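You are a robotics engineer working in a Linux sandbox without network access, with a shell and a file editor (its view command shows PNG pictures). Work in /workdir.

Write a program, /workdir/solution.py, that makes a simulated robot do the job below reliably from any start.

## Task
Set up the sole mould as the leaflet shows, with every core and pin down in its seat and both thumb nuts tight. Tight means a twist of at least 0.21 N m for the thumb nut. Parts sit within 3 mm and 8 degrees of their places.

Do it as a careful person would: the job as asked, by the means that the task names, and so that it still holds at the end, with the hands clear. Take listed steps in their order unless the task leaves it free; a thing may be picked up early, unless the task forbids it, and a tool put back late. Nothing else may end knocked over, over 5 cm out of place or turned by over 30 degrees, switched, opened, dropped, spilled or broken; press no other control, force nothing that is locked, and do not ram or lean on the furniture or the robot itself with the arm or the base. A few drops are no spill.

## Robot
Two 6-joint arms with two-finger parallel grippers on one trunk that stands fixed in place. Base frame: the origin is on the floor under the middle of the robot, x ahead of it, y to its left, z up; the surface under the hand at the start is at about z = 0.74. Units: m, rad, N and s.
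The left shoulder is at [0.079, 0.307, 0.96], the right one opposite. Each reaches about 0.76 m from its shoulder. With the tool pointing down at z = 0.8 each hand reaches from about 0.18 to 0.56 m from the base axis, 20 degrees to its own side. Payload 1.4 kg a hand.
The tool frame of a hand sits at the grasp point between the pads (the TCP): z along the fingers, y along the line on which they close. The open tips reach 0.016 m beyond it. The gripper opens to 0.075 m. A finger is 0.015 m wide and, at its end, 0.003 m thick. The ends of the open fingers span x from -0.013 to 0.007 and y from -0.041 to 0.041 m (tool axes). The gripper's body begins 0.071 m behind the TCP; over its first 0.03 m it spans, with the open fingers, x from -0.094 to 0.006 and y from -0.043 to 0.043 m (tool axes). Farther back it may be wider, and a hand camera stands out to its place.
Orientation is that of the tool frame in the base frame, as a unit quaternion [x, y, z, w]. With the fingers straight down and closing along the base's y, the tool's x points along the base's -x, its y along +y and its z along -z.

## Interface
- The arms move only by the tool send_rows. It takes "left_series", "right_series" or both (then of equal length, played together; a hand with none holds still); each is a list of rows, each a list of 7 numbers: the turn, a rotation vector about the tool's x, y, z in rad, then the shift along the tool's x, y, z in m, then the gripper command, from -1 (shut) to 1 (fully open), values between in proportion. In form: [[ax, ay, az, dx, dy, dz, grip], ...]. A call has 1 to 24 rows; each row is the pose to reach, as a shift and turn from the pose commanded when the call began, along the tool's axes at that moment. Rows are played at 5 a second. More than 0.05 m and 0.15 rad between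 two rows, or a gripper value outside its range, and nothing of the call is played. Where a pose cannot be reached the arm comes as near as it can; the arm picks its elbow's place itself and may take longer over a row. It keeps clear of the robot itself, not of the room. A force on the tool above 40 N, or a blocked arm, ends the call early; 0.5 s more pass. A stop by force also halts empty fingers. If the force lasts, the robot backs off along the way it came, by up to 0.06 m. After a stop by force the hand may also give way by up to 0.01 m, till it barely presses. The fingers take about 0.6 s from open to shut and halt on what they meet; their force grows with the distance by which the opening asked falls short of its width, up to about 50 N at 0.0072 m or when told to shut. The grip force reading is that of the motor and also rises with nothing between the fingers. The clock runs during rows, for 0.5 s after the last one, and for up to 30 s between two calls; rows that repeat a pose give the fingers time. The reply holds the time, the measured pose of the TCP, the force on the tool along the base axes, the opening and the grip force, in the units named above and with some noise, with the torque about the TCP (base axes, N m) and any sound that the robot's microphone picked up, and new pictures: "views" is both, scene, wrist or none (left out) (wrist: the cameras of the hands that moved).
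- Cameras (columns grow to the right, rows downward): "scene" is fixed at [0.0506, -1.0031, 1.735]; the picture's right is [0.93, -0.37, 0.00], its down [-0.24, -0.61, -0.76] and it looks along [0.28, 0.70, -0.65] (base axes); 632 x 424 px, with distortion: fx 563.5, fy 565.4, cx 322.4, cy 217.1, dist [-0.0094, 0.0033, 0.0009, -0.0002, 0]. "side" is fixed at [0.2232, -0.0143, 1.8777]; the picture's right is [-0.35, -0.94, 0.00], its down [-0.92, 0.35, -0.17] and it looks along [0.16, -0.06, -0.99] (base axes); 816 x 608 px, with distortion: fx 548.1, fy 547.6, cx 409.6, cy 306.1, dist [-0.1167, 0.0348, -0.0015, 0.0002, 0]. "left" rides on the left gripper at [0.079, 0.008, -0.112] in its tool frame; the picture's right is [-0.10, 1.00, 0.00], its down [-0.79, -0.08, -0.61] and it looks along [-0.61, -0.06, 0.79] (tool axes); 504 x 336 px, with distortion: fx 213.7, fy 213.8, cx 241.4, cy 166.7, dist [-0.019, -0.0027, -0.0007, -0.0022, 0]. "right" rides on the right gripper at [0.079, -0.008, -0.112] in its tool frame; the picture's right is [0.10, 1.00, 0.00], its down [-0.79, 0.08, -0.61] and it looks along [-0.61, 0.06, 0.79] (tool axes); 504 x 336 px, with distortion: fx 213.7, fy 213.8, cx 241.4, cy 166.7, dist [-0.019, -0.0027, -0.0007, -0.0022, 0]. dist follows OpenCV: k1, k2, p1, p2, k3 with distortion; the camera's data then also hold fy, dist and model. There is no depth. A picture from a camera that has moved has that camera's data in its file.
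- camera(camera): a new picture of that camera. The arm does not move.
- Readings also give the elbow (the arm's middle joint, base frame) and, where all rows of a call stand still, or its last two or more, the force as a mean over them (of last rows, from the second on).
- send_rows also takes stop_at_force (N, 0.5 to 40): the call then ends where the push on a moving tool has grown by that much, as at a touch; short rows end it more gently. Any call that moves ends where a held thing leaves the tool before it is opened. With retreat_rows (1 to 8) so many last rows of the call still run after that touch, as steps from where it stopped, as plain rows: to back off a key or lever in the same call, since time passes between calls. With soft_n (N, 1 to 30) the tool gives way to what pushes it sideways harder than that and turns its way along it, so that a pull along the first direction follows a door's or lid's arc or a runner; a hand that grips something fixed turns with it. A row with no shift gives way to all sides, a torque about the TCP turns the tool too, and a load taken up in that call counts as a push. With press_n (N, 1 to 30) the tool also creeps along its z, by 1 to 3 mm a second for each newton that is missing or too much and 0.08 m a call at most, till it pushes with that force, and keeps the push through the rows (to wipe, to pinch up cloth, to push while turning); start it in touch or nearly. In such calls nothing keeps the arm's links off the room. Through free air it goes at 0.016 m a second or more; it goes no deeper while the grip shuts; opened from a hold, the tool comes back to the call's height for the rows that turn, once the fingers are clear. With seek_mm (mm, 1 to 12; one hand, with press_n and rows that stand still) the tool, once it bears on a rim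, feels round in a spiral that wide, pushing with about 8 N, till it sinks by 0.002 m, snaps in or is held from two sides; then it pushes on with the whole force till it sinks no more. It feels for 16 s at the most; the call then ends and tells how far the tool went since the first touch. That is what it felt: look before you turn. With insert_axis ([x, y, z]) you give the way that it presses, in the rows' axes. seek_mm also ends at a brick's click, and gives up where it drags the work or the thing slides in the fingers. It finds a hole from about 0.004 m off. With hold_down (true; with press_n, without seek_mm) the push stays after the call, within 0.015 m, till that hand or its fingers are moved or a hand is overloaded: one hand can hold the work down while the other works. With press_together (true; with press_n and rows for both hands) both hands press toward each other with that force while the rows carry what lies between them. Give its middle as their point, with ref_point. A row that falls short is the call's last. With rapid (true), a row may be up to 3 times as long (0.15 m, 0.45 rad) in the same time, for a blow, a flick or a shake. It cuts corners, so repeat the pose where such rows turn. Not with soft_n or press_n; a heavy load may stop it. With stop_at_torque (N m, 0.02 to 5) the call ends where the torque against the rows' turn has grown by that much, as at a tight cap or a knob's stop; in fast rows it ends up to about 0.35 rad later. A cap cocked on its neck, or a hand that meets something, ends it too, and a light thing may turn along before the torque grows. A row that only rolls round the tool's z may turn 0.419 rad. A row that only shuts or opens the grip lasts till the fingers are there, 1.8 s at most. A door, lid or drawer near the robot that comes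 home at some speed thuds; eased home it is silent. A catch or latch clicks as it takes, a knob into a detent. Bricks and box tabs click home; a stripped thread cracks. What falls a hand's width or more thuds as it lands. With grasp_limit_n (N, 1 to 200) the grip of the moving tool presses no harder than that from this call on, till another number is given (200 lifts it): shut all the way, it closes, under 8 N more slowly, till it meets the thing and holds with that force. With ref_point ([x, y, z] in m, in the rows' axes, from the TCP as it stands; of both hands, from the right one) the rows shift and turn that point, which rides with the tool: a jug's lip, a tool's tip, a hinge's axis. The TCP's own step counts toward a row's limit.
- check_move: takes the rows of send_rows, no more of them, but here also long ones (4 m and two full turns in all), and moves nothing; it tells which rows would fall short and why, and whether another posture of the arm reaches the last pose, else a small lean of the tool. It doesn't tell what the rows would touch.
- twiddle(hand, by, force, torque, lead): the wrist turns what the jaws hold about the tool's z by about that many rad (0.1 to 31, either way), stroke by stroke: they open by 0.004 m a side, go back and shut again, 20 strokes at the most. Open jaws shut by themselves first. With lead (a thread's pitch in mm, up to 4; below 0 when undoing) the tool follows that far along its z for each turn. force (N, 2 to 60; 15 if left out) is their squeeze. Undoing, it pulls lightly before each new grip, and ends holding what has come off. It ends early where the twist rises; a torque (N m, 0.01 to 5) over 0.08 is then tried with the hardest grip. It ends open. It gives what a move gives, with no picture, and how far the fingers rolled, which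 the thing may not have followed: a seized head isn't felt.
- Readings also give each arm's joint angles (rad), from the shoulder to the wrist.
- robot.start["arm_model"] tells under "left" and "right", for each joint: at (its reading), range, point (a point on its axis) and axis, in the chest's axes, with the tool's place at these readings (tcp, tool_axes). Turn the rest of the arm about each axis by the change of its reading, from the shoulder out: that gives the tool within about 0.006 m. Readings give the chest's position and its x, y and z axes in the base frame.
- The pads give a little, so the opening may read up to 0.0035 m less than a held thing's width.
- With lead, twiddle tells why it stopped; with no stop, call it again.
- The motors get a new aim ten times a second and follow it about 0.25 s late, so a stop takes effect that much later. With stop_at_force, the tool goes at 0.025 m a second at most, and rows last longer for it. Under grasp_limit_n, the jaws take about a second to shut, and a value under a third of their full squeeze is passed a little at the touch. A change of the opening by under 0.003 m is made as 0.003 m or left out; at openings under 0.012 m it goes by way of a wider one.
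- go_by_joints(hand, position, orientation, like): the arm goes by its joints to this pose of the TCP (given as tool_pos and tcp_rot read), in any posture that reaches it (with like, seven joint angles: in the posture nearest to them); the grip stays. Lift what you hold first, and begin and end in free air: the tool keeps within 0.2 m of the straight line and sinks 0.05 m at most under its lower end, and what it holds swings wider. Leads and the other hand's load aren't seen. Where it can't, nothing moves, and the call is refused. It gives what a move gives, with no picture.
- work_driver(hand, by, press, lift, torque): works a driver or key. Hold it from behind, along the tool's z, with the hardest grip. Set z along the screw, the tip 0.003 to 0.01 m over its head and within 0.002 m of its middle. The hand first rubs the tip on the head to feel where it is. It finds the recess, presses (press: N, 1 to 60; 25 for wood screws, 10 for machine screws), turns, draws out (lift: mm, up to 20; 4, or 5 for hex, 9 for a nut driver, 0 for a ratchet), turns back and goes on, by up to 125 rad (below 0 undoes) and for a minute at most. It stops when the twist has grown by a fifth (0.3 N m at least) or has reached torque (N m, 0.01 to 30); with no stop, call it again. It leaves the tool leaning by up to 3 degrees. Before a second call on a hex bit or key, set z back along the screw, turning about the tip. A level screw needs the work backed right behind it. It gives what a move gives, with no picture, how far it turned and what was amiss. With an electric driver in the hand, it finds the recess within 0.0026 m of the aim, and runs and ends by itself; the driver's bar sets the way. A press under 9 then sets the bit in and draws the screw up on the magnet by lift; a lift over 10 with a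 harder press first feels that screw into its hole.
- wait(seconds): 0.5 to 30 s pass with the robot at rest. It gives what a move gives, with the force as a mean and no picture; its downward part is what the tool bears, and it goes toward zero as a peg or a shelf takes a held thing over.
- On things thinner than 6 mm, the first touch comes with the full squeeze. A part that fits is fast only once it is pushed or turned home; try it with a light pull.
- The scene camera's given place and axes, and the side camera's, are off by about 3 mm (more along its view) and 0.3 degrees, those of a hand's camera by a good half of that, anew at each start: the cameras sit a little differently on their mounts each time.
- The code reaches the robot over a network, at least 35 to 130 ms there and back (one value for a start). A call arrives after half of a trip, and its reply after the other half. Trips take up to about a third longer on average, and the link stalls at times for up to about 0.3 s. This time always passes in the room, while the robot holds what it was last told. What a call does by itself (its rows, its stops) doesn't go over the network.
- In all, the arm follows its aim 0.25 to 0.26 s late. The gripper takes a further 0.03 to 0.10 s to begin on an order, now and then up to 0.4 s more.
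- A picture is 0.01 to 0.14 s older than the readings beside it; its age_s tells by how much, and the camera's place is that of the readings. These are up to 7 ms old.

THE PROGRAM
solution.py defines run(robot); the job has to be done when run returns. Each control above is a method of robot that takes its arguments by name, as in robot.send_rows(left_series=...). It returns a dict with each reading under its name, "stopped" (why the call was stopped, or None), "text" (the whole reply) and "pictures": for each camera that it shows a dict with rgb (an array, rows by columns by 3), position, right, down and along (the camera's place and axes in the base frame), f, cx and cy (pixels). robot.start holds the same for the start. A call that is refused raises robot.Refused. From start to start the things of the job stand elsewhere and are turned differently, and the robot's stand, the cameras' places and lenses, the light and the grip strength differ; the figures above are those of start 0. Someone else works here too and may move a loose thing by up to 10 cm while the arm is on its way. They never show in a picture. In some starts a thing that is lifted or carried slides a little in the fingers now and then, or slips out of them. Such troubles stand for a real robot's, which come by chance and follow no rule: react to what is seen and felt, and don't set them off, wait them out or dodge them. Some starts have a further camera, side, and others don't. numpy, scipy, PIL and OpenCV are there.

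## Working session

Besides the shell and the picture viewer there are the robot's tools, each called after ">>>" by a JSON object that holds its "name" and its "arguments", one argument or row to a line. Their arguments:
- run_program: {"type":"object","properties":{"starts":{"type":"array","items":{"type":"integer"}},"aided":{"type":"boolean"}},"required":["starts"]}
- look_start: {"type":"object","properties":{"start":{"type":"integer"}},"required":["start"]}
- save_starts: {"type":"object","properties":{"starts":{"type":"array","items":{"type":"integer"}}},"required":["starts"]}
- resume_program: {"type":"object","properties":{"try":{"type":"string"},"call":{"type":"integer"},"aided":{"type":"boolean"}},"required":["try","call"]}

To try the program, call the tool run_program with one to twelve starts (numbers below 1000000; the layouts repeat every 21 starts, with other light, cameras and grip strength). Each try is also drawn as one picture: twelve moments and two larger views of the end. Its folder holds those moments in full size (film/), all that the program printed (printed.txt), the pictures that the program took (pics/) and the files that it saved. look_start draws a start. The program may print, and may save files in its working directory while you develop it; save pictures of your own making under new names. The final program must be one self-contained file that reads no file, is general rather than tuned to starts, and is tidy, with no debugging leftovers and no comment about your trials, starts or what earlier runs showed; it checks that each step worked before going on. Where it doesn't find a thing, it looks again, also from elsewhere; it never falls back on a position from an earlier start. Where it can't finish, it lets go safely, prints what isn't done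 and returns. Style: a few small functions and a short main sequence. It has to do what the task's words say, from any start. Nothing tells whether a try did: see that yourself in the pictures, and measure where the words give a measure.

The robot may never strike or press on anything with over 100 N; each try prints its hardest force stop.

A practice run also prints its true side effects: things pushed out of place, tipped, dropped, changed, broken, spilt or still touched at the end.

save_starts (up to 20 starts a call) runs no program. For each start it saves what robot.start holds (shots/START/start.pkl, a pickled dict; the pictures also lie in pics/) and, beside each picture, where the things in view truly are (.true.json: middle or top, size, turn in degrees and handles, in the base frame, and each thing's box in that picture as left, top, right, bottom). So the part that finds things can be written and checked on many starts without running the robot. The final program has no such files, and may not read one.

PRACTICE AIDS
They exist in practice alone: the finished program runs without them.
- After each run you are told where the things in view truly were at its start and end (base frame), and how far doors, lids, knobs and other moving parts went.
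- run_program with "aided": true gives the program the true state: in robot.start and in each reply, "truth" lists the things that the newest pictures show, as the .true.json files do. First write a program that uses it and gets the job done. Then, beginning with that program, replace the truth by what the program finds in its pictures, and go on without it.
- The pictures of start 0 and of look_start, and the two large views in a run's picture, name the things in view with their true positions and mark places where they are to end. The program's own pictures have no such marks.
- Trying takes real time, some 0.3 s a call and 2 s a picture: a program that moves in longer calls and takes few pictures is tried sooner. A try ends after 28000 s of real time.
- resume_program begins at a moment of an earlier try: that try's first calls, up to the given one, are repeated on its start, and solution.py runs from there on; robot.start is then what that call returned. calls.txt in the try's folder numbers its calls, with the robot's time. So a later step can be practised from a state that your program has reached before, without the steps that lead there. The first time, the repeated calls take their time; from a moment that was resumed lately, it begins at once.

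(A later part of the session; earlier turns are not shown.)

>>> {"name": "run_program", "arguments": {
  "starts": [184,185,186,187,188,189,190,191,192,193,194,195]
}}

```text
start 184: the program ran to its end; ended at 1123 s after 719 calls; force stops 0; side effects: none; picture: runs/033_start184/film.png
truly, at the start (base frame, m): heel core middle [0.408, 0.303, 0.75], turned -92.0 degrees; left toe core middle [0.588, 0.384, 0.749], turned -80.0 degrees; size stamp middle [0.412, -0.417, 0.761], turned -73.0 degrees; strap pin middle [0.454, -0.404, 0.761], turned -73.0 degrees; strap pin middle [0.466, -0.443, 0.761], turned -73.0 degrees; left mould ring middle [0.572, 0.161, 0.749], turned -78.0 degrees; heel core middle [0.484, 0.306, 0.75], turned -64.0 degrees; right toe core middle [0.564, 0.287, 0.749], turned -102.0 degrees; size stamp middle [0.423, -0.455, 0.761], turned -73.0 degrees; strap pin middle [0.492, -0.393, 0.761], turned -73.0 degrees; strap pin middle [0.504, -0.431, 0.761], turned -73.0 degrees; right mould ring middle [0.547, -0.27, 0.749], turned -80.0 degrees; sprue bush middle [0.538, -0.399, 0.76], turned -73.0 degrees; thumb nut middle [0.729, 0.248, 0.747], turned -88.0 degrees; thumb nut middle [0.74, 0.32, 0.747], turned -99.0 degrees; pin rack middle [0.477, -0.418, 0.75], turned -73.0 degrees
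truly, at the end (base frame, m): heel core middle [0.525, 0.019, 0.776], turned -90.0 degrees; left toe core middle [0.633, 0.019, 0.775], turned -90.0 degrees; size stamp middle [0.561, 0.019, 0.773], turned -90.0 degrees; strap pin middle [0.587, 0.039, 0.773], turned -91.0 degrees; strap pin middle [0.587, -0.001, 0.773], turned -90.0 degrees; left mould ring middle [0.577, 0.02, 0.781], turned -90.0 degrees; heel core middle [0.524, -0.119, 0.776], turned -90.0 degrees; right toe core middle [0.632, -0.119, 0.775], turned -90.0 degrees; size stamp middle [0.561, -0.119, 0.773], turned -90.0 degrees; strap pin middle [0.587, -0.099, 0.773], turned -89.0 degrees; strap pin middle [0.587, -0.139, 0.773], turned -90.0 degrees; right mould ring middle [0.578, -0.118, 0.781], turned -90.0 degrees; sprue bush middle [0.555, -0.05, 0.772], turned -90.0 degrees; thumb nut middle [0.477, 0.019, 0.791], turned -136.0 degrees; thumb nut middle [0.477, -0.119, 0.791], turned -164.0 degrees; pin rack middle [0.478, -0.421, 0.75], turned -71.0 degrees
Trouble with the right heel core: it is not where it was.
The mould is set up.

start 185: the program ran to its end; ended at 1069 s after 719 calls; force stops 0; side effects: none; picture: runs/033_start185/film.png
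truly, at the start (base frame, m): heel core middle [0.42, 0.189, 0.75], turned -136.0 degrees; left toe core middle [0.584, 0.392, 0.749], turned -79.0 degrees; size stamp middle [0.364, -0.416, 0.761], turned -81.0 degrees; strap pin middle [0.408, -0.409, 0.761], turned -81.0 degrees; strap pin middle [0.414, -0.449, 0.761], turned -81.0 degrees; left mould ring middle [0.616, 0.164, 0.749], turned -94.0 degrees; heel core middle [0.376, 0.276, 0.75], turned -100.0 degrees; right toe core middle [0.548, 0.292, 0.749], turned -99.0 degrees; size stamp middle [0.37, -0.456, 0.761], turned -81.0 degrees; strap pin middle [0.447, -0.403, 0.761], turned -81.0 degrees; strap pin middle [0.453, -0.442, 0.761], turned -81.0 degrees; right mould ring middle [0.587, -0.252, 0.749], turned -88.0 degrees; sprue bush middle [0.492, -0.416, 0.76], turned -81.0 degrees; thumb nut middle [0.615, 0.278, 0.747], turned -108.0 degrees; thumb nut middle [0.694, 0.265, 0.747], turned -108.0 degrees; pin rack middle [0.429, -0.426, 0.75], turned -81.0 degrees
truly, at the end (base frame, m): heel core middle [0.525, -0.119, 0.776], turned -90.0 degrees; left toe core middle [0.632, 0.019, 0.775], turned -90.0 degrees; size stamp middle [0.561, 0.019, 0.773], turned -89.0 degrees; strap pin middle [0.587, 0.039, 0.773], turned -88.0 degrees; strap pin middle [0.587, -0.001, 0.773], turned -88.0 degrees; left mould ring middle [0.577, 0.02, 0.781], turned -90.0 degrees; heel core middle [0.525, 0.019, 0.776], turned -89.0 degrees; right toe core middle [0.632, -0.119, 0.775], turned -90.0 degrees; size stamp middle [0.561, -0.119, 0.773], turned -87.0 degrees; strap pin middle [0.587, -0.099, 0.773], turned -88.0 degrees; strap pin middle [0.587, -0.139, 0.773], turned -88.0 degrees; right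 mould ring middle [0.578, -0.119, 0.781], turned -90.0 degrees; sprue bush middle [0.555, -0.05, 0.772], turned -89.0 degrees; thumb nut middle [0.477, 0.019, 0.791], turned -164.0 degrees; thumb nut middle [0.477, -0.119, 0.791], turned -162.0 degrees; pin rack middle [0.43, -0.429, 0.75], turned -81.0 degrees
The mould is set up.

start 186: the program ran to its end; ended at 1332 s after 883 calls; force stops 0; side effects: none; picture: runs/033_start186/film.png
truly, at the start (base frame, m): heel core middle [0.359, 0.178, 0.75], turned -124.0 degrees; left toe core middle [0.557, 0.376, 0.749], turned -81.0 degrees; size stamp middle [0.42, -0.386, 0.761], turned -105.0 degrees; strap pin middle [0.463, -0.397, 0.761], turned -105.0 degrees; strap pin middle [0.453, -0.436, 0.761], turned -105.0 degrees; left mould ring middle [0.594, 0.176, 0.749], turned -89.0 degrees; heel core middle [0.395, 0.271, 0.75], turned -70.0 degrees; right toe core middle [0.555, 0.284, 0.749], turned -103.0 degrees; size stamp middle [0.41, -0.425, 0.761], turned -105.0 degrees; strap pin middle [0.501, -0.407, 0.761], turned -105.0 degrees; strap pin middle [0.491, -0.446, 0.761], turned -105.0 degrees; right mould ring middle [0.598, -0.268, 0.749], turned -94.0 degrees; sprue bush middle [0.537, -0.437, 0.76], turned -105.0 degrees; thumb nut middle [0.7, 0.278, 0.747], turned -60.0 degrees; thumb nut middle [0.641, 0.306, 0.747], turned -73.0 degrees; pin rack middle [0.475, -0.421, 0.75], turned -105.0 degrees
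truly, at the end (base frame, m): heel core middle [0.525, 0.019, 0.776], turned -90.0 degrees; left toe core middle [0.632, 0.019, 0.775], turned -91.0 degrees; size stamp middle [0.561, -0.119, 0.773], turned -88.0 degrees; strap pin middle [0.587, -0.001, 0.773], turned -89.0 degrees; strap pin middle [0.587, 0.039, 0.773], turned -90.0 degrees; left mould ring middle [0.578, 0.02, 0.781], turned -90.0 degrees; heel core middle [0.525, -0.119, 0.776], turned -90.0 degrees; right toe core middle [0.632, -0.119, 0.775], turned -90.0 degrees; size stamp middle [0.561, 0.019, 0.773], turned -89.0 degrees; strap pin middle [0.587, -0.139, 0.773], turned -90.0 degrees; strap pin middle [0.587, -0.099, 0.773], turned -90.0 degrees; right mould ring middle [0.577, -0.118, 0.781], turned -90.0 degrees; sprue bush middle [0.555, -0.05, 0.772], turned -92.0 degrees; thumb nut middle [0.477, -0.119, 0.791], turned -135.0 degrees; thumb nut middle [0.477, 0.019, 0.791], turned -120.0 degrees; pin rack middle [0.479, -0.423, 0.75], turned -104.0 degrees
Trouble with the right toe core: it is not where it was.
Trouble with the left ring: it slipped out of the fingers.
Trouble with the right ring: it slipped out of the fingers.
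The mould is set up.

start 187: the program ran to its end; ended at 1304 s after 792 calls; force stops 0; side effects: none; picture: runs/033_start187/film.png
truly, at the start (base frame, m): heel core middle [0.404, 0.191, 0.75], turned -84.0 degrees; left toe core middle [0.571, 0.389, 0.749], turned -78.0 degrees; size stamp middle [0.428, -0.455, 0.761], turned -73.0 degrees; strap pin middle [0.47, -0.442, 0.761], turned -73.0 degrees; strap pin middle [0.482, -0.48, 0.761], turned -73.0 degrees; left mould ring middle [0.592, 0.154, 0.749], turned -84.0 degrees; heel core middle [0.468, 0.265, 0.75], turned -60.0 degrees; right toe core middle [0.577, 0.283, 0.749], turned -105.0 degrees; size stamp middle [0.44, -0.493, 0.761], turned -73.0 degrees; strap pin middle [0.508, -0.43, 0.761], turned -73.0 degrees; strap pin middle [0.52, -0.468, 0.761], turned -73.0 degrees; right mould ring middle [0.544, -0.316, 0.749], turned -89.0 degrees; sprue bush middle [0.554, -0.437, 0.76], turned -73.0 degrees; thumb nut middle [0.694, 0.262, 0.747], turned -87.0 degrees; thumb nut middle [0.756, 0.26, 0.747], turned -63.0 degrees; pin rack middle [0.493, -0.456, 0.75], turned -73.0 degrees
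truly, at the end (base frame, m): heel core middle [0.525, 0.019, 0.776], turned -91.0 degrees; left toe core middle [0.633, 0.019, 0.775], turned -91.0 degrees; size stamp middle [0.561, 0.019, 0.773], turned -88.0 degrees; strap pin middle [0.587, 0.039, 0.773], turned -91.0 degrees; strap pin middle [0.587, -0.001, 0.773], turned -90.0 degrees; left mould ring middle [0.577, 0.02, 0.781], turned -90.0 degrees; heel core middle [0.525, -0.119, 0.776], turned -90.0 degrees; right toe core middle [0.632, -0.119, 0.775], turned -90.0 degrees; size stamp middle [0.561, -0.119, 0.773], turned -89.0 degrees; strap pin middle [0.587, -0.099, 0.773], turned -89.0 degrees; strap pin middle [0.587, -0.139, 0.773], turned -90.0 degrees; right mould ring middle [0.577, -0.118, 0.781], turned -90.0 degrees; sprue bush middle [0.555, -0.05, 0.772], turned -88.0 degrees; thumb nut middle [0.477, 0.019, 0.791], turned -109.0 degrees; thumb nut middle [0.477, -0.119, 0.791], turned -131.0 degrees; pin rack middle [0.495, -0.454, 0.75], turned -72.0 degrees
Trouble with the left heel core: it slipped out of the fingers.
Trouble with the right toe core: it slipped out of the fingers.
Trouble with the right size stamp: it slipped out of the fingers.
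The mould is set up.

start 188: the program ran to its end; ended at 1133 s after 715 calls; force stops 0; side effects: none; picture: runs/033_start188/film.png
truly, at the start (base frame, m): heel core middle [0.427, 0.275, 0.75], turned -72.0 degrees; left toe core middle [0.579, 0.414, 0.749], turned -97.0 degrees; size stamp middle [0.477, -0.43, 0.761], turned -101.0 degrees; strap pin middle [0.52, -0.438, 0.761], turned -101.0 degrees; strap pin middle [0.513, -0.477, 0.761], turned -101.0 degrees; left mould ring middle [0.55, 0.176, 0.749], turned -87.0 degrees; heel core middle [0.434, 0.384, 0.75], turned -58.0 degrees; right toe core middle [0.559, 0.329, 0.749], turned -96.0 degrees; size stamp middle [0.47, -0.469, 0.761], turned -101.0 degrees; strap pin middle [0.56, -0.446, 0.761], turned -101.0 degrees; strap pin middle [0.552, -0.485, 0.761], turned -101.0 degrees; right mould ring middle [0.502, -0.27, 0.749], turned -63.0 degrees; sprue bush middle [0.597, -0.474, 0.76], turned -101.0 degrees; thumb nut middle [0.721, 0.243, 0.747], turned -92.0 degrees; thumb nut middle [0.638, 0.331, 0.747], turned -55.0 degrees; pin rack middle [0.534, -0.461, 0.75], turned -101.0 degrees
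truly, at the end (base frame, m): heel core middle [0.524, 0.019, 0.776], turned -90.0 degrees; left toe core middle [0.632, 0.019, 0.775], turned -90.0 degrees; size stamp middle [0.561, -0.119, 0.773], turned -91.0 degrees; strap pin middle [0.587, -0.001, 0.773], turned -91.0 degrees; strap pin middle [0.587, 0.039, 0.773], turned -91.0 degrees; left mould ring middle [0.577, 0.02, 0.781], turned -90.0 degrees; heel core middle [0.525, -0.119, 0.776], turned -90.0 degrees; right toe core middle [0.632, -0.119, 0.775], turned -90.0 degrees; size stamp middle [0.561, 0.019, 0.773], turned -89.0 degrees; strap pin middle [0.587, -0.139, 0.773], turned -90.0 degrees; strap pin middle [0.587, -0.099, 0.773], turned -91.0 degrees; right mould ring middle [0.577, -0.118, 0.781], turned -90.0 degrees; sprue bush middle [0.555, -0.05, 0.772], turned -90.0 degrees; thumb nut middle [0.477, -0.119, 0.791], turned -161.0 degrees; thumb nut middle [0.477, 0.019, 0.791], turned -117.0 degrees; pin rack middle [0.534, -0.461, 0.75], turned -102.0 degrees
The mould is set up.

start 189: the program ran to its end; ended at 1119 s after 718 calls; force stops 0; side effects: none; picture: runs/033_start189/film.png
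truly, at the start (base frame, m): heel core middle [0.394, 0.298, 0.75], turned -113.0 degrees; left toe core middle [0.573, 0.394, 0.749], turned -110.0 degrees; size stamp middle [0.51, -0.391, 0.761], turned -115.0 degrees; strap pin middle [0.55, -0.409, 0.761], turned -115.0 degrees; strap pin middle [0.533, -0.445, 0.761], turned -115.0 degrees; left mould ring middle [0.469, 0.168, 0.749], turned -100.0 degrees; heel core middle [0.461, 0.294, 0.75], turned -86.0 degrees; right toe core middle [0.563, 0.312, 0.749], turned -101.0 degrees; size stamp middle [0.493, -0.427, 0.761], turned -115.0 degrees; strap pin middle [0.586, -0.426, 0.761], turned -115.0 degrees; strap pin middle [0.569, -0.462, 0.761], turned -115.0 degrees; right mould ring middle [0.558, -0.253, 0.749], turned -97.0 degrees; sprue bush middle [0.616, -0.462, 0.76], turned -115.0 degrees; thumb nut middle [0.66, 0.232, 0.747], turned -95.0 degrees; thumb nut middle [0.783, 0.235, 0.747], turned -55.0 degrees; pin rack middle [0.558, -0.435, 0.75], turned -115.0 degrees
truly, at the end (base frame, m): heel core middle [0.525, 0.018, 0.776], turned -89.0 degrees; left toe core middle [0.632, 0.019, 0.775], turned -91.0 degrees; size stamp middle [0.561, -0.119, 0.773], turned -93.0 degrees; strap pin middle [0.587, -0.001, 0.773], turned -90.0 degrees; strap pin middle [0.587, 0.039, 0.773], turned -91.0 degrees; left mould ring middle [0.576, 0.019, 0.781], turned -90.0 degrees; heel core middle [0.524, -0.119, 0.776], turned -91.0 degrees; right toe core middle [0.633, -0.119, 0.775], turned -91.0 degrees; size stamp middle [0.561, 0.019, 0.773], turned -91.0 degrees; strap pin middle [0.587, -0.139, 0.773], turned -92.0 degrees; strap pin middle [0.587, -0.099, 0.773], turned -89.0 degrees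; right mould ring middle [0.577, -0.118, 0.781], turned -90.0 degrees; sprue bush middle [0.555, -0.05, 0.772], turned -91.0 degrees; thumb nut middle [0.477, 0.019, 0.791], turned -133.0 degrees; thumb nut middle [0.477, -0.119, 0.791], turned -116.0 degrees; pin rack middle [0.559, -0.43, 0.75], turned -117.0 degrees
The mould is set up.

start 190: the program ran to its end; ended at 1100 s after 720 calls; force stops 0; side effects: none; picture: runs/033_start190/film.png
truly, at the start (base frame, m): heel core middle [0.395, 0.269, 0.75], turned -86.0 degrees; left toe core middle [0.56, 0.416, 0.749], turned -86.0 degrees; size stamp middle [0.413, -0.392, 0.761], turned -111.0 degrees; strap pin middle [0.454, -0.408, 0.761], turned -111.0 degrees; strap pin middle [0.44, -0.446, 0.761], turned -111.0 degrees; left mould ring middle [0.504, 0.158, 0.749], turned -101.0 degrees; heel core middle [0.476, 0.367, 0.75], turned -72.0 degrees; right toe core middle [0.566, 0.283, 0.749], turned -116.0 degrees; size stamp middle [0.399, -0.43, 0.761], turned -111.0 degrees; strap pin middle [0.492, -0.423, 0.761], turned -111.0 degrees; strap pin middle [0.477, -0.46, 0.761], turned -111.0 degrees; right mould ring middle [0.573, -0.268, 0.749], turned -104.0 degrees; sprue bush middle [0.523, -0.457, 0.76], turned -111.0 degrees; thumb nut middle [0.637, 0.282, 0.747], turned -100.0 degrees; thumb nut middle [0.79, 0.242, 0.747], turned -88.0 degrees; pin rack middle [0.464, -0.434, 0.75], turned -111.0 degrees
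truly, at the end (base frame, m): heel core middle [0.525, 0.019, 0.776], turned -90.0 degrees; left toe core middle [0.632, 0.019, 0.775], turned -90.0 degrees; size stamp middle [0.561, -0.119, 0.773], turned -93.0 degrees; strap pin middle [0.587, -0.001, 0.773], turned -93.0 degrees; strap pin middle [0.587, 0.039, 0.773], turned -89.0 degrees; left mould ring middle [0.576, 0.02, 0.781], turned -90.0 degrees; heel core middle [0.524, -0.119, 0.776], turned -90.0 degrees; right toe core middle [0.632, -0.119, 0.775], turned -90.0 degrees; size stamp middle [0.561, 0.019, 0.773], turned -88.0 degrees; strap pin middle [0.587, -0.139, 0.773], turned -91.0 degrees; strap pin middle [0.587, -0.099, 0.773], turned -91.0 degrees; right mould ring middle [0.577, -0.118, 0.781], turned -90.0 degrees; sprue bush middle [0.555, -0.05, 0.772], turned -92.0 degrees; thumb nut middle [0.477, 0.019, 0.791], turned -141.0 degrees; thumb nut middle [0.477, -0.119, 0.791], turned -151.0 degrees; pin rack middle [0.465, -0.43, 0.75], turned -113.0 degrees
Trouble with the left ring: it is not where it was.
The mould is set up.

start 191: the program ran to its end; ended at 1100 s after 726 calls; force stops 0; side effects: none; picture: runs/033_start191/film.png
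truly, at the start (base frame, m): heel core middle [0.424, 0.265, 0.75], turned -90.0 degrees; left toe core middle [0.579, 0.392, 0.749], turned -57.0 degrees; size stamp middle [0.402, -0.382, 0.761], turned -99.0 degrees; strap pin middle [0.445, -0.389, 0.761], turned -99.0 degrees; strap pin middle [0.439, -0.429, 0.761], turned -99.0 degrees; left mould ring middle [0.581, 0.153, 0.749], turned -93.0 degrees; heel core middle [0.441, 0.355, 0.75], turned -55.0 degrees; right toe core middle [0.585, 0.273, 0.749], turned -90.0 degrees; size stamp middle [0.395, -0.422, 0.761], turned -99.0 degrees; strap pin middle [0.484, -0.396, 0.761], turned -99.0 degrees; strap pin middle [0.478, -0.435, 0.761], turned -99.0 degrees; right mould ring middle [0.491, -0.256, 0.749], turned -90.0 degrees; sprue bush middle [0.523, -0.423, 0.76], turned -99.0 degrees; thumb nut middle [0.72, 0.307, 0.747], turned -90.0 degrees; thumb nut middle [0.712, 0.382, 0.747], turned -98.0 degrees; pin rack middle [0.46, -0.412, 0.75], turned -99.0 degrees
truly, at the end (base frame, m): heel core middle [0.525, 0.019, 0.776], turned -90.0 degrees; left toe core middle [0.632, 0.019, 0.775], turned -89.0 degrees; size stamp middle [0.561, -0.119, 0.773], turned -91.0 degrees; strap pin middle [0.587, -0.001, 0.773], turned -91.0 degrees; strap pin middle [0.587, 0.039, 0.773], turned -92.0 degrees; left mould ring middle [0.577, 0.02, 0.781], turned -90.0 degrees; heel core middle [0.525, -0.119, 0.776], turned -89.0 degrees; right toe core middle [0.632, -0.119, 0.775], turned -90.0 degrees; size stamp middle [0.561, 0.019, 0.773], turned -89.0 degrees; strap pin middle [0.587, -0.139, 0.773], turned -88.0 degrees; strap pin middle [0.587, -0.099, 0.773], turned -90.0 degrees; right mould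 ring middle [0.577, -0.119, 0.781], turned -90.0 degrees; sprue bush middle [0.555, -0.05, 0.772], turned -91.0 degrees; thumb nut middle [0.477, -0.119, 0.791], turned -151.0 degrees; thumb nut middle [0.477, 0.019, 0.791], turned -179.0 degrees; pin rack middle [0.461, -0.41, 0.75], turned -101.0 degrees
The mould is set up.

start 192: the program ran to its end; ended at 1065 s after 694 calls; force stops 0; side effects: none; picture: runs/033_start192/film.png
truly, at the start (base frame, m): heel core middle [0.497, 0.26, 0.75], turned -123.0 degrees; left toe core middle [0.556, 0.39, 0.749], turned -95.0 degrees; size stamp middle [0.415, -0.412, 0.761], turned -98.0 degrees; strap pin middle [0.459, -0.419, 0.761], turned -98.0 degrees; strap pin middle [0.453, -0.458, 0.761], turned -98.0 degrees; left mould ring middle [0.603, 0.145, 0.749], turned -82.0 degrees; heel core middle [0.374, 0.372, 0.75], turned -66.0 degrees; right toe core middle [0.581, 0.278, 0.749], turned -77.0 degrees; size stamp middle [0.41, -0.452, 0.761], turned -98.0 degrees; strap pin middle [0.498, -0.425, 0.761], turned -98.0 degrees; strap pin middle [0.493, -0.464, 0.761], turned -98.0 degrees; right mould ring middle [0.602, -0.271, 0.749], turned -107.0 degrees; sprue bush middle [0.537, -0.45, 0.76], turned -98.0 degrees; thumb nut middle [0.744, 0.285, 0.747], turned -113.0 degrees; thumb nut middle [0.76, 0.34, 0.747], turned -69.0 degrees; pin rack middle [0.474, -0.441, 0.75], turned -98.0 degrees
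truly, at the end (base frame, m): heel core middle [0.525, -0.119, 0.776], turned -91.0 degrees; left toe core middle [0.632, 0.019, 0.775], turned -90.0 degrees; size stamp middle [0.561, -0.119, 0.773], turned -91.0 degrees; strap pin middle [0.587, -0.001, 0.773], turned -91.0 degrees; strap pin middle [0.587, 0.039, 0.773], turned -89.0 degrees; left mould ring middle [0.577, 0.02, 0.781], turned -90.0 degrees; heel core middle [0.524, 0.019, 0.776], turned -90.0 degrees; right toe core middle [0.632, -0.119, 0.775], turned -90.0 degrees; size stamp middle [0.561, 0.019, 0.773], turned -88.0 degrees; strap pin middle [0.587, -0.139, 0.773], turned -90.0 degrees; strap pin middle [0.587, -0.099, 0.773], turned -92.0 degrees; right mould ring middle [0.577, -0.118, 0.781], turned -90.0 degrees; sprue bush middle [0.555, -0.05, 0.772], turned -91.0 degrees; thumb nut middle [0.477, 0.019, 0.791], turned 108.0 degrees; thumb nut middle [0.477, -0.119, 0.791], turned -149.0 degrees; pin rack middle [0.475, -0.44, 0.75], turned -97.0 degrees
Trouble with the left thumb nut: it is not where it was.
The mould is set up.

start 193: the program ran to its end; ended at 1121 s after 707 calls; force stops 0; side effects: none; picture: runs/033_start193/film.png
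truly, at the start (base frame, m): heel core middle [0.493, 0.278, 0.75], turned -101.0 degrees; left toe core middle [0.571, 0.377, 0.749], turned -99.0 degrees; size stamp middle [0.471, -0.449, 0.761], turned -69.0 degrees; strap pin middle [0.512, -0.433, 0.761], turned -69.0 degrees; strap pin middle [0.527, -0.471, 0.761], turned -69.0 degrees; left mould ring middle [0.506, 0.169, 0.749], turned -98.0 degrees; heel core middle [0.387, 0.287, 0.75], turned -49.0 degrees; right toe core middle [0.575, 0.292, 0.749], turned -114.0 degrees; size stamp middle [0.485, -0.486, 0.761], turned -69.0 degrees; strap pin middle [0.55, -0.419, 0.761], turned -69.0 degrees; strap pin middle [0.564, -0.456, 0.761], turned -69.0 degrees; right mould ring middle [0.658, -0.293, 0.749], turned -85.0 degrees; sprue bush middle [0.596, -0.423, 0.76], turned -69.0 degrees; thumb nut middle [0.669, 0.255, 0.747], turned -81.0 degrees; thumb nut middle [0.67, 0.333, 0.747], turned -71.0 degrees; pin rack middle [0.536, -0.446, 0.75], turned -69.0 degrees
truly, at the end (base frame, m): heel core middle [0.525, -0.119, 0.776], turned -90.0 degrees; left toe core middle [0.632, 0.019, 0.775], turned -90.0 degrees; size stamp middle [0.561, 0.019, 0.773], turned -89.0 degrees; strap pin middle [0.587, 0.039, 0.773], turned -91.0 degrees; strap pin middle [0.587, -0.001, 0.773], turned -90.0 degrees; left mould ring middle [0.576, 0.02, 0.781], turned -90.0 degrees; heel core middle [0.525, 0.019, 0.776], turned -90.0 degrees; right toe core middle [0.632, -0.119, 0.775], turned -90.0 degrees; size stamp middle [0.561, -0.119, 0.773], turned -90.0 degrees; strap pin middle [0.587, -0.099, 0.773], turned -90.0 degrees; strap pin middle [0.587, -0.139, 0.773], turned -88.0 degrees; right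 mould ring middle [0.577, -0.118, 0.781], turned -90.0 degrees; sprue bush middle [0.555, -0.05, 0.772], turned -28.0 degrees; thumb nut middle [0.477, 0.019, 0.791], turned -135.0 degrees; thumb nut middle [0.477, -0.119, 0.791], turned -145.0 degrees; pin rack middle [0.537, -0.447, 0.75], turned -69.0 degrees
Trouble with the right toe core: it has shifted in the fingers.
Trouble with the right thumb nut: it is not where it was.
The mould is set up.

start 194: the program ran to its end; ended at 1218 s after 779 calls; force stops 0; side effects: none; picture: runs/033_start194/film.png
truly, at the start (base frame, m): heel core middle [0.369, 0.263, 0.75], turned -112.0 degrees; left toe core middle [0.572, 0.406, 0.749], turned -108.0 degrees; size stamp middle [0.377, -0.418, 0.761], turned -67.0 degrees; strap pin middle [0.418, -0.401, 0.761], turned -67.0 degrees; strap pin middle [0.433, -0.438, 0.761], turned -67.0 degrees; left mould ring middle [0.609, 0.151, 0.749], turned -78.0 degrees; heel core middle [0.406, 0.374, 0.75], turned -95.0 degrees; right toe core middle [0.548, 0.317, 0.749], turned -98.0 degrees; size stamp middle [0.393, -0.454, 0.761], turned -67.0 degrees; strap pin middle [0.455, -0.385, 0.761], turned -67.0 degrees; strap pin middle [0.47, -0.422, 0.761], turned -67.0 degrees; right mould ring middle [0.602, -0.269, 0.749], turned -88.0 degrees; sprue bush middle [0.501, -0.387, 0.76], turned -67.0 degrees; thumb nut middle [0.698, 0.296, 0.747], turned -65.0 degrees; thumb nut middle [0.772, 0.367, 0.747], turned -117.0 degrees; pin rack middle [0.442, -0.412, 0.75], turned -67.0 degrees
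truly, at the end (base frame, m): heel core middle [0.525, 0.019, 0.776], turned -90.0 degrees; left toe core middle [0.633, 0.019, 0.775], turned -90.0 degrees; size stamp middle [0.561, 0.019, 0.773], turned -91.0 degrees; strap pin middle [0.587, 0.039, 0.773], turned -90.0 degrees; strap pin middle [0.587, -0.001, 0.773], turned -91.0 degrees; left mould ring middle [0.576, 0.02, 0.781], turned -90.0 degrees; heel core middle [0.524, -0.119, 0.776], turned -90.0 degrees; right toe core middle [0.633, -0.119, 0.775], turned -90.0 degrees; size stamp middle [0.561, -0.119, 0.773], turned -88.0 degrees; strap pin middle [0.587, -0.099, 0.773], turned -89.0 degrees; strap pin middle [0.587, -0.139, 0.773], turned -90.0 degrees; right mould ring middle [0.578, -0.118, 0.781], turned -90.0 degrees; sprue bush middle [0.555, -0.05, 0.772], turned -88.0 degrees; thumb nut middle [0.477, 0.019, 0.791], turned -118.0 degrees; thumb nut middle [0.477, -0.119, 0.791], turned -178.0 degrees; pin rack middle [0.442, -0.41, 0.75], turned -68.0 degrees
Trouble with the left toe core: it has shifted in the fingers.
Trouble with the left toe core: it has shifted in the fingers.
Trouble with the right ring: it is not where it was.
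The mould is set up.

start 195: the program ran to its end; ended at 1088 s after 711 calls; force stops 0; side effects: none; picture: runs/033_start195/film.png
truly, at the start (base frame, m): heel core middle [0.41, 0.268, 0.75], turned -99.0 degrees; left toe core middle [0.574, 0.384, 0.749], turned -88.0 degrees; size stamp middle [0.496, -0.457, 0.761], turned -63.0 degrees; strap pin middle [0.535, -0.436, 0.761], turned -63.0 degrees; strap pin middle [0.553, -0.472, 0.761], turned -63.0 degrees; left mould ring middle [0.526, 0.177, 0.749], turned -90.0 degrees; heel core middle [0.459, 0.367, 0.75], turned -43.0 degrees; right toe core middle [0.575, 0.305, 0.749], turned -109.0 degrees; size stamp middle [0.514, -0.492, 0.761], turned -63.0 degrees; strap pin middle [0.571, -0.418, 0.761], turned -63.0 degrees; strap pin middle [0.589, -0.454, 0.761], turned -63.0 degrees; right mould ring middle [0.46, -0.266, 0.749], turned -112.0 degrees; sprue bush middle [0.617, -0.417, 0.76], turned -63.0 degrees; thumb nut middle [0.692, 0.298, 0.747], turned -83.0 degrees; thumb nut middle [0.663, 0.397, 0.747], turned -81.0 degrees; pin rack middle [0.56, -0.446, 0.75], turned -63.0 degrees
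truly, at the end (base frame, m): heel core middle [0.525, 0.019, 0.776], turned -90.0 degrees; left toe core middle [0.632, 0.019, 0.775], turned -90.0 degrees; size stamp middle [0.561, 0.019, 0.773], turned -91.0 degrees; strap pin middle [0.587, 0.039, 0.773], turned -88.0 degrees; strap pin middle [0.587, -0.001, 0.773], turned -15.0 degrees; left mould ring middle [0.577, 0.02, 0.781], turned -90.0 degrees; heel core middle [0.525, -0.119, 0.776], turned -90.0 degrees; right toe core middle [0.632, -0.119, 0.775], turned -90.0 degrees; size stamp middle [0.561, -0.119, 0.773], turned -88.0 degrees; strap pin middle [0.587, -0.099, 0.773], turned -30.0 degrees; strap pin middle [0.587, -0.139, 0.773], turned -29.0 degrees; right mould ring middle [0.578, -0.119, 0.781], turned -90.0 degrees; sprue bush middle [0.555, -0.05, 0.772], turned -14.0 degrees; thumb nut middle [0.477, -0.119, 0.791], turned -154.0 degrees; thumb nut middle [0.477, 0.019, 0.791], turned -146.0 degrees; pin rack middle [0.56, -0.446, 0.75], turned -63.0 degrees
Trouble with the right ring: it slipped out of the fingers.
The mould is set up.
```

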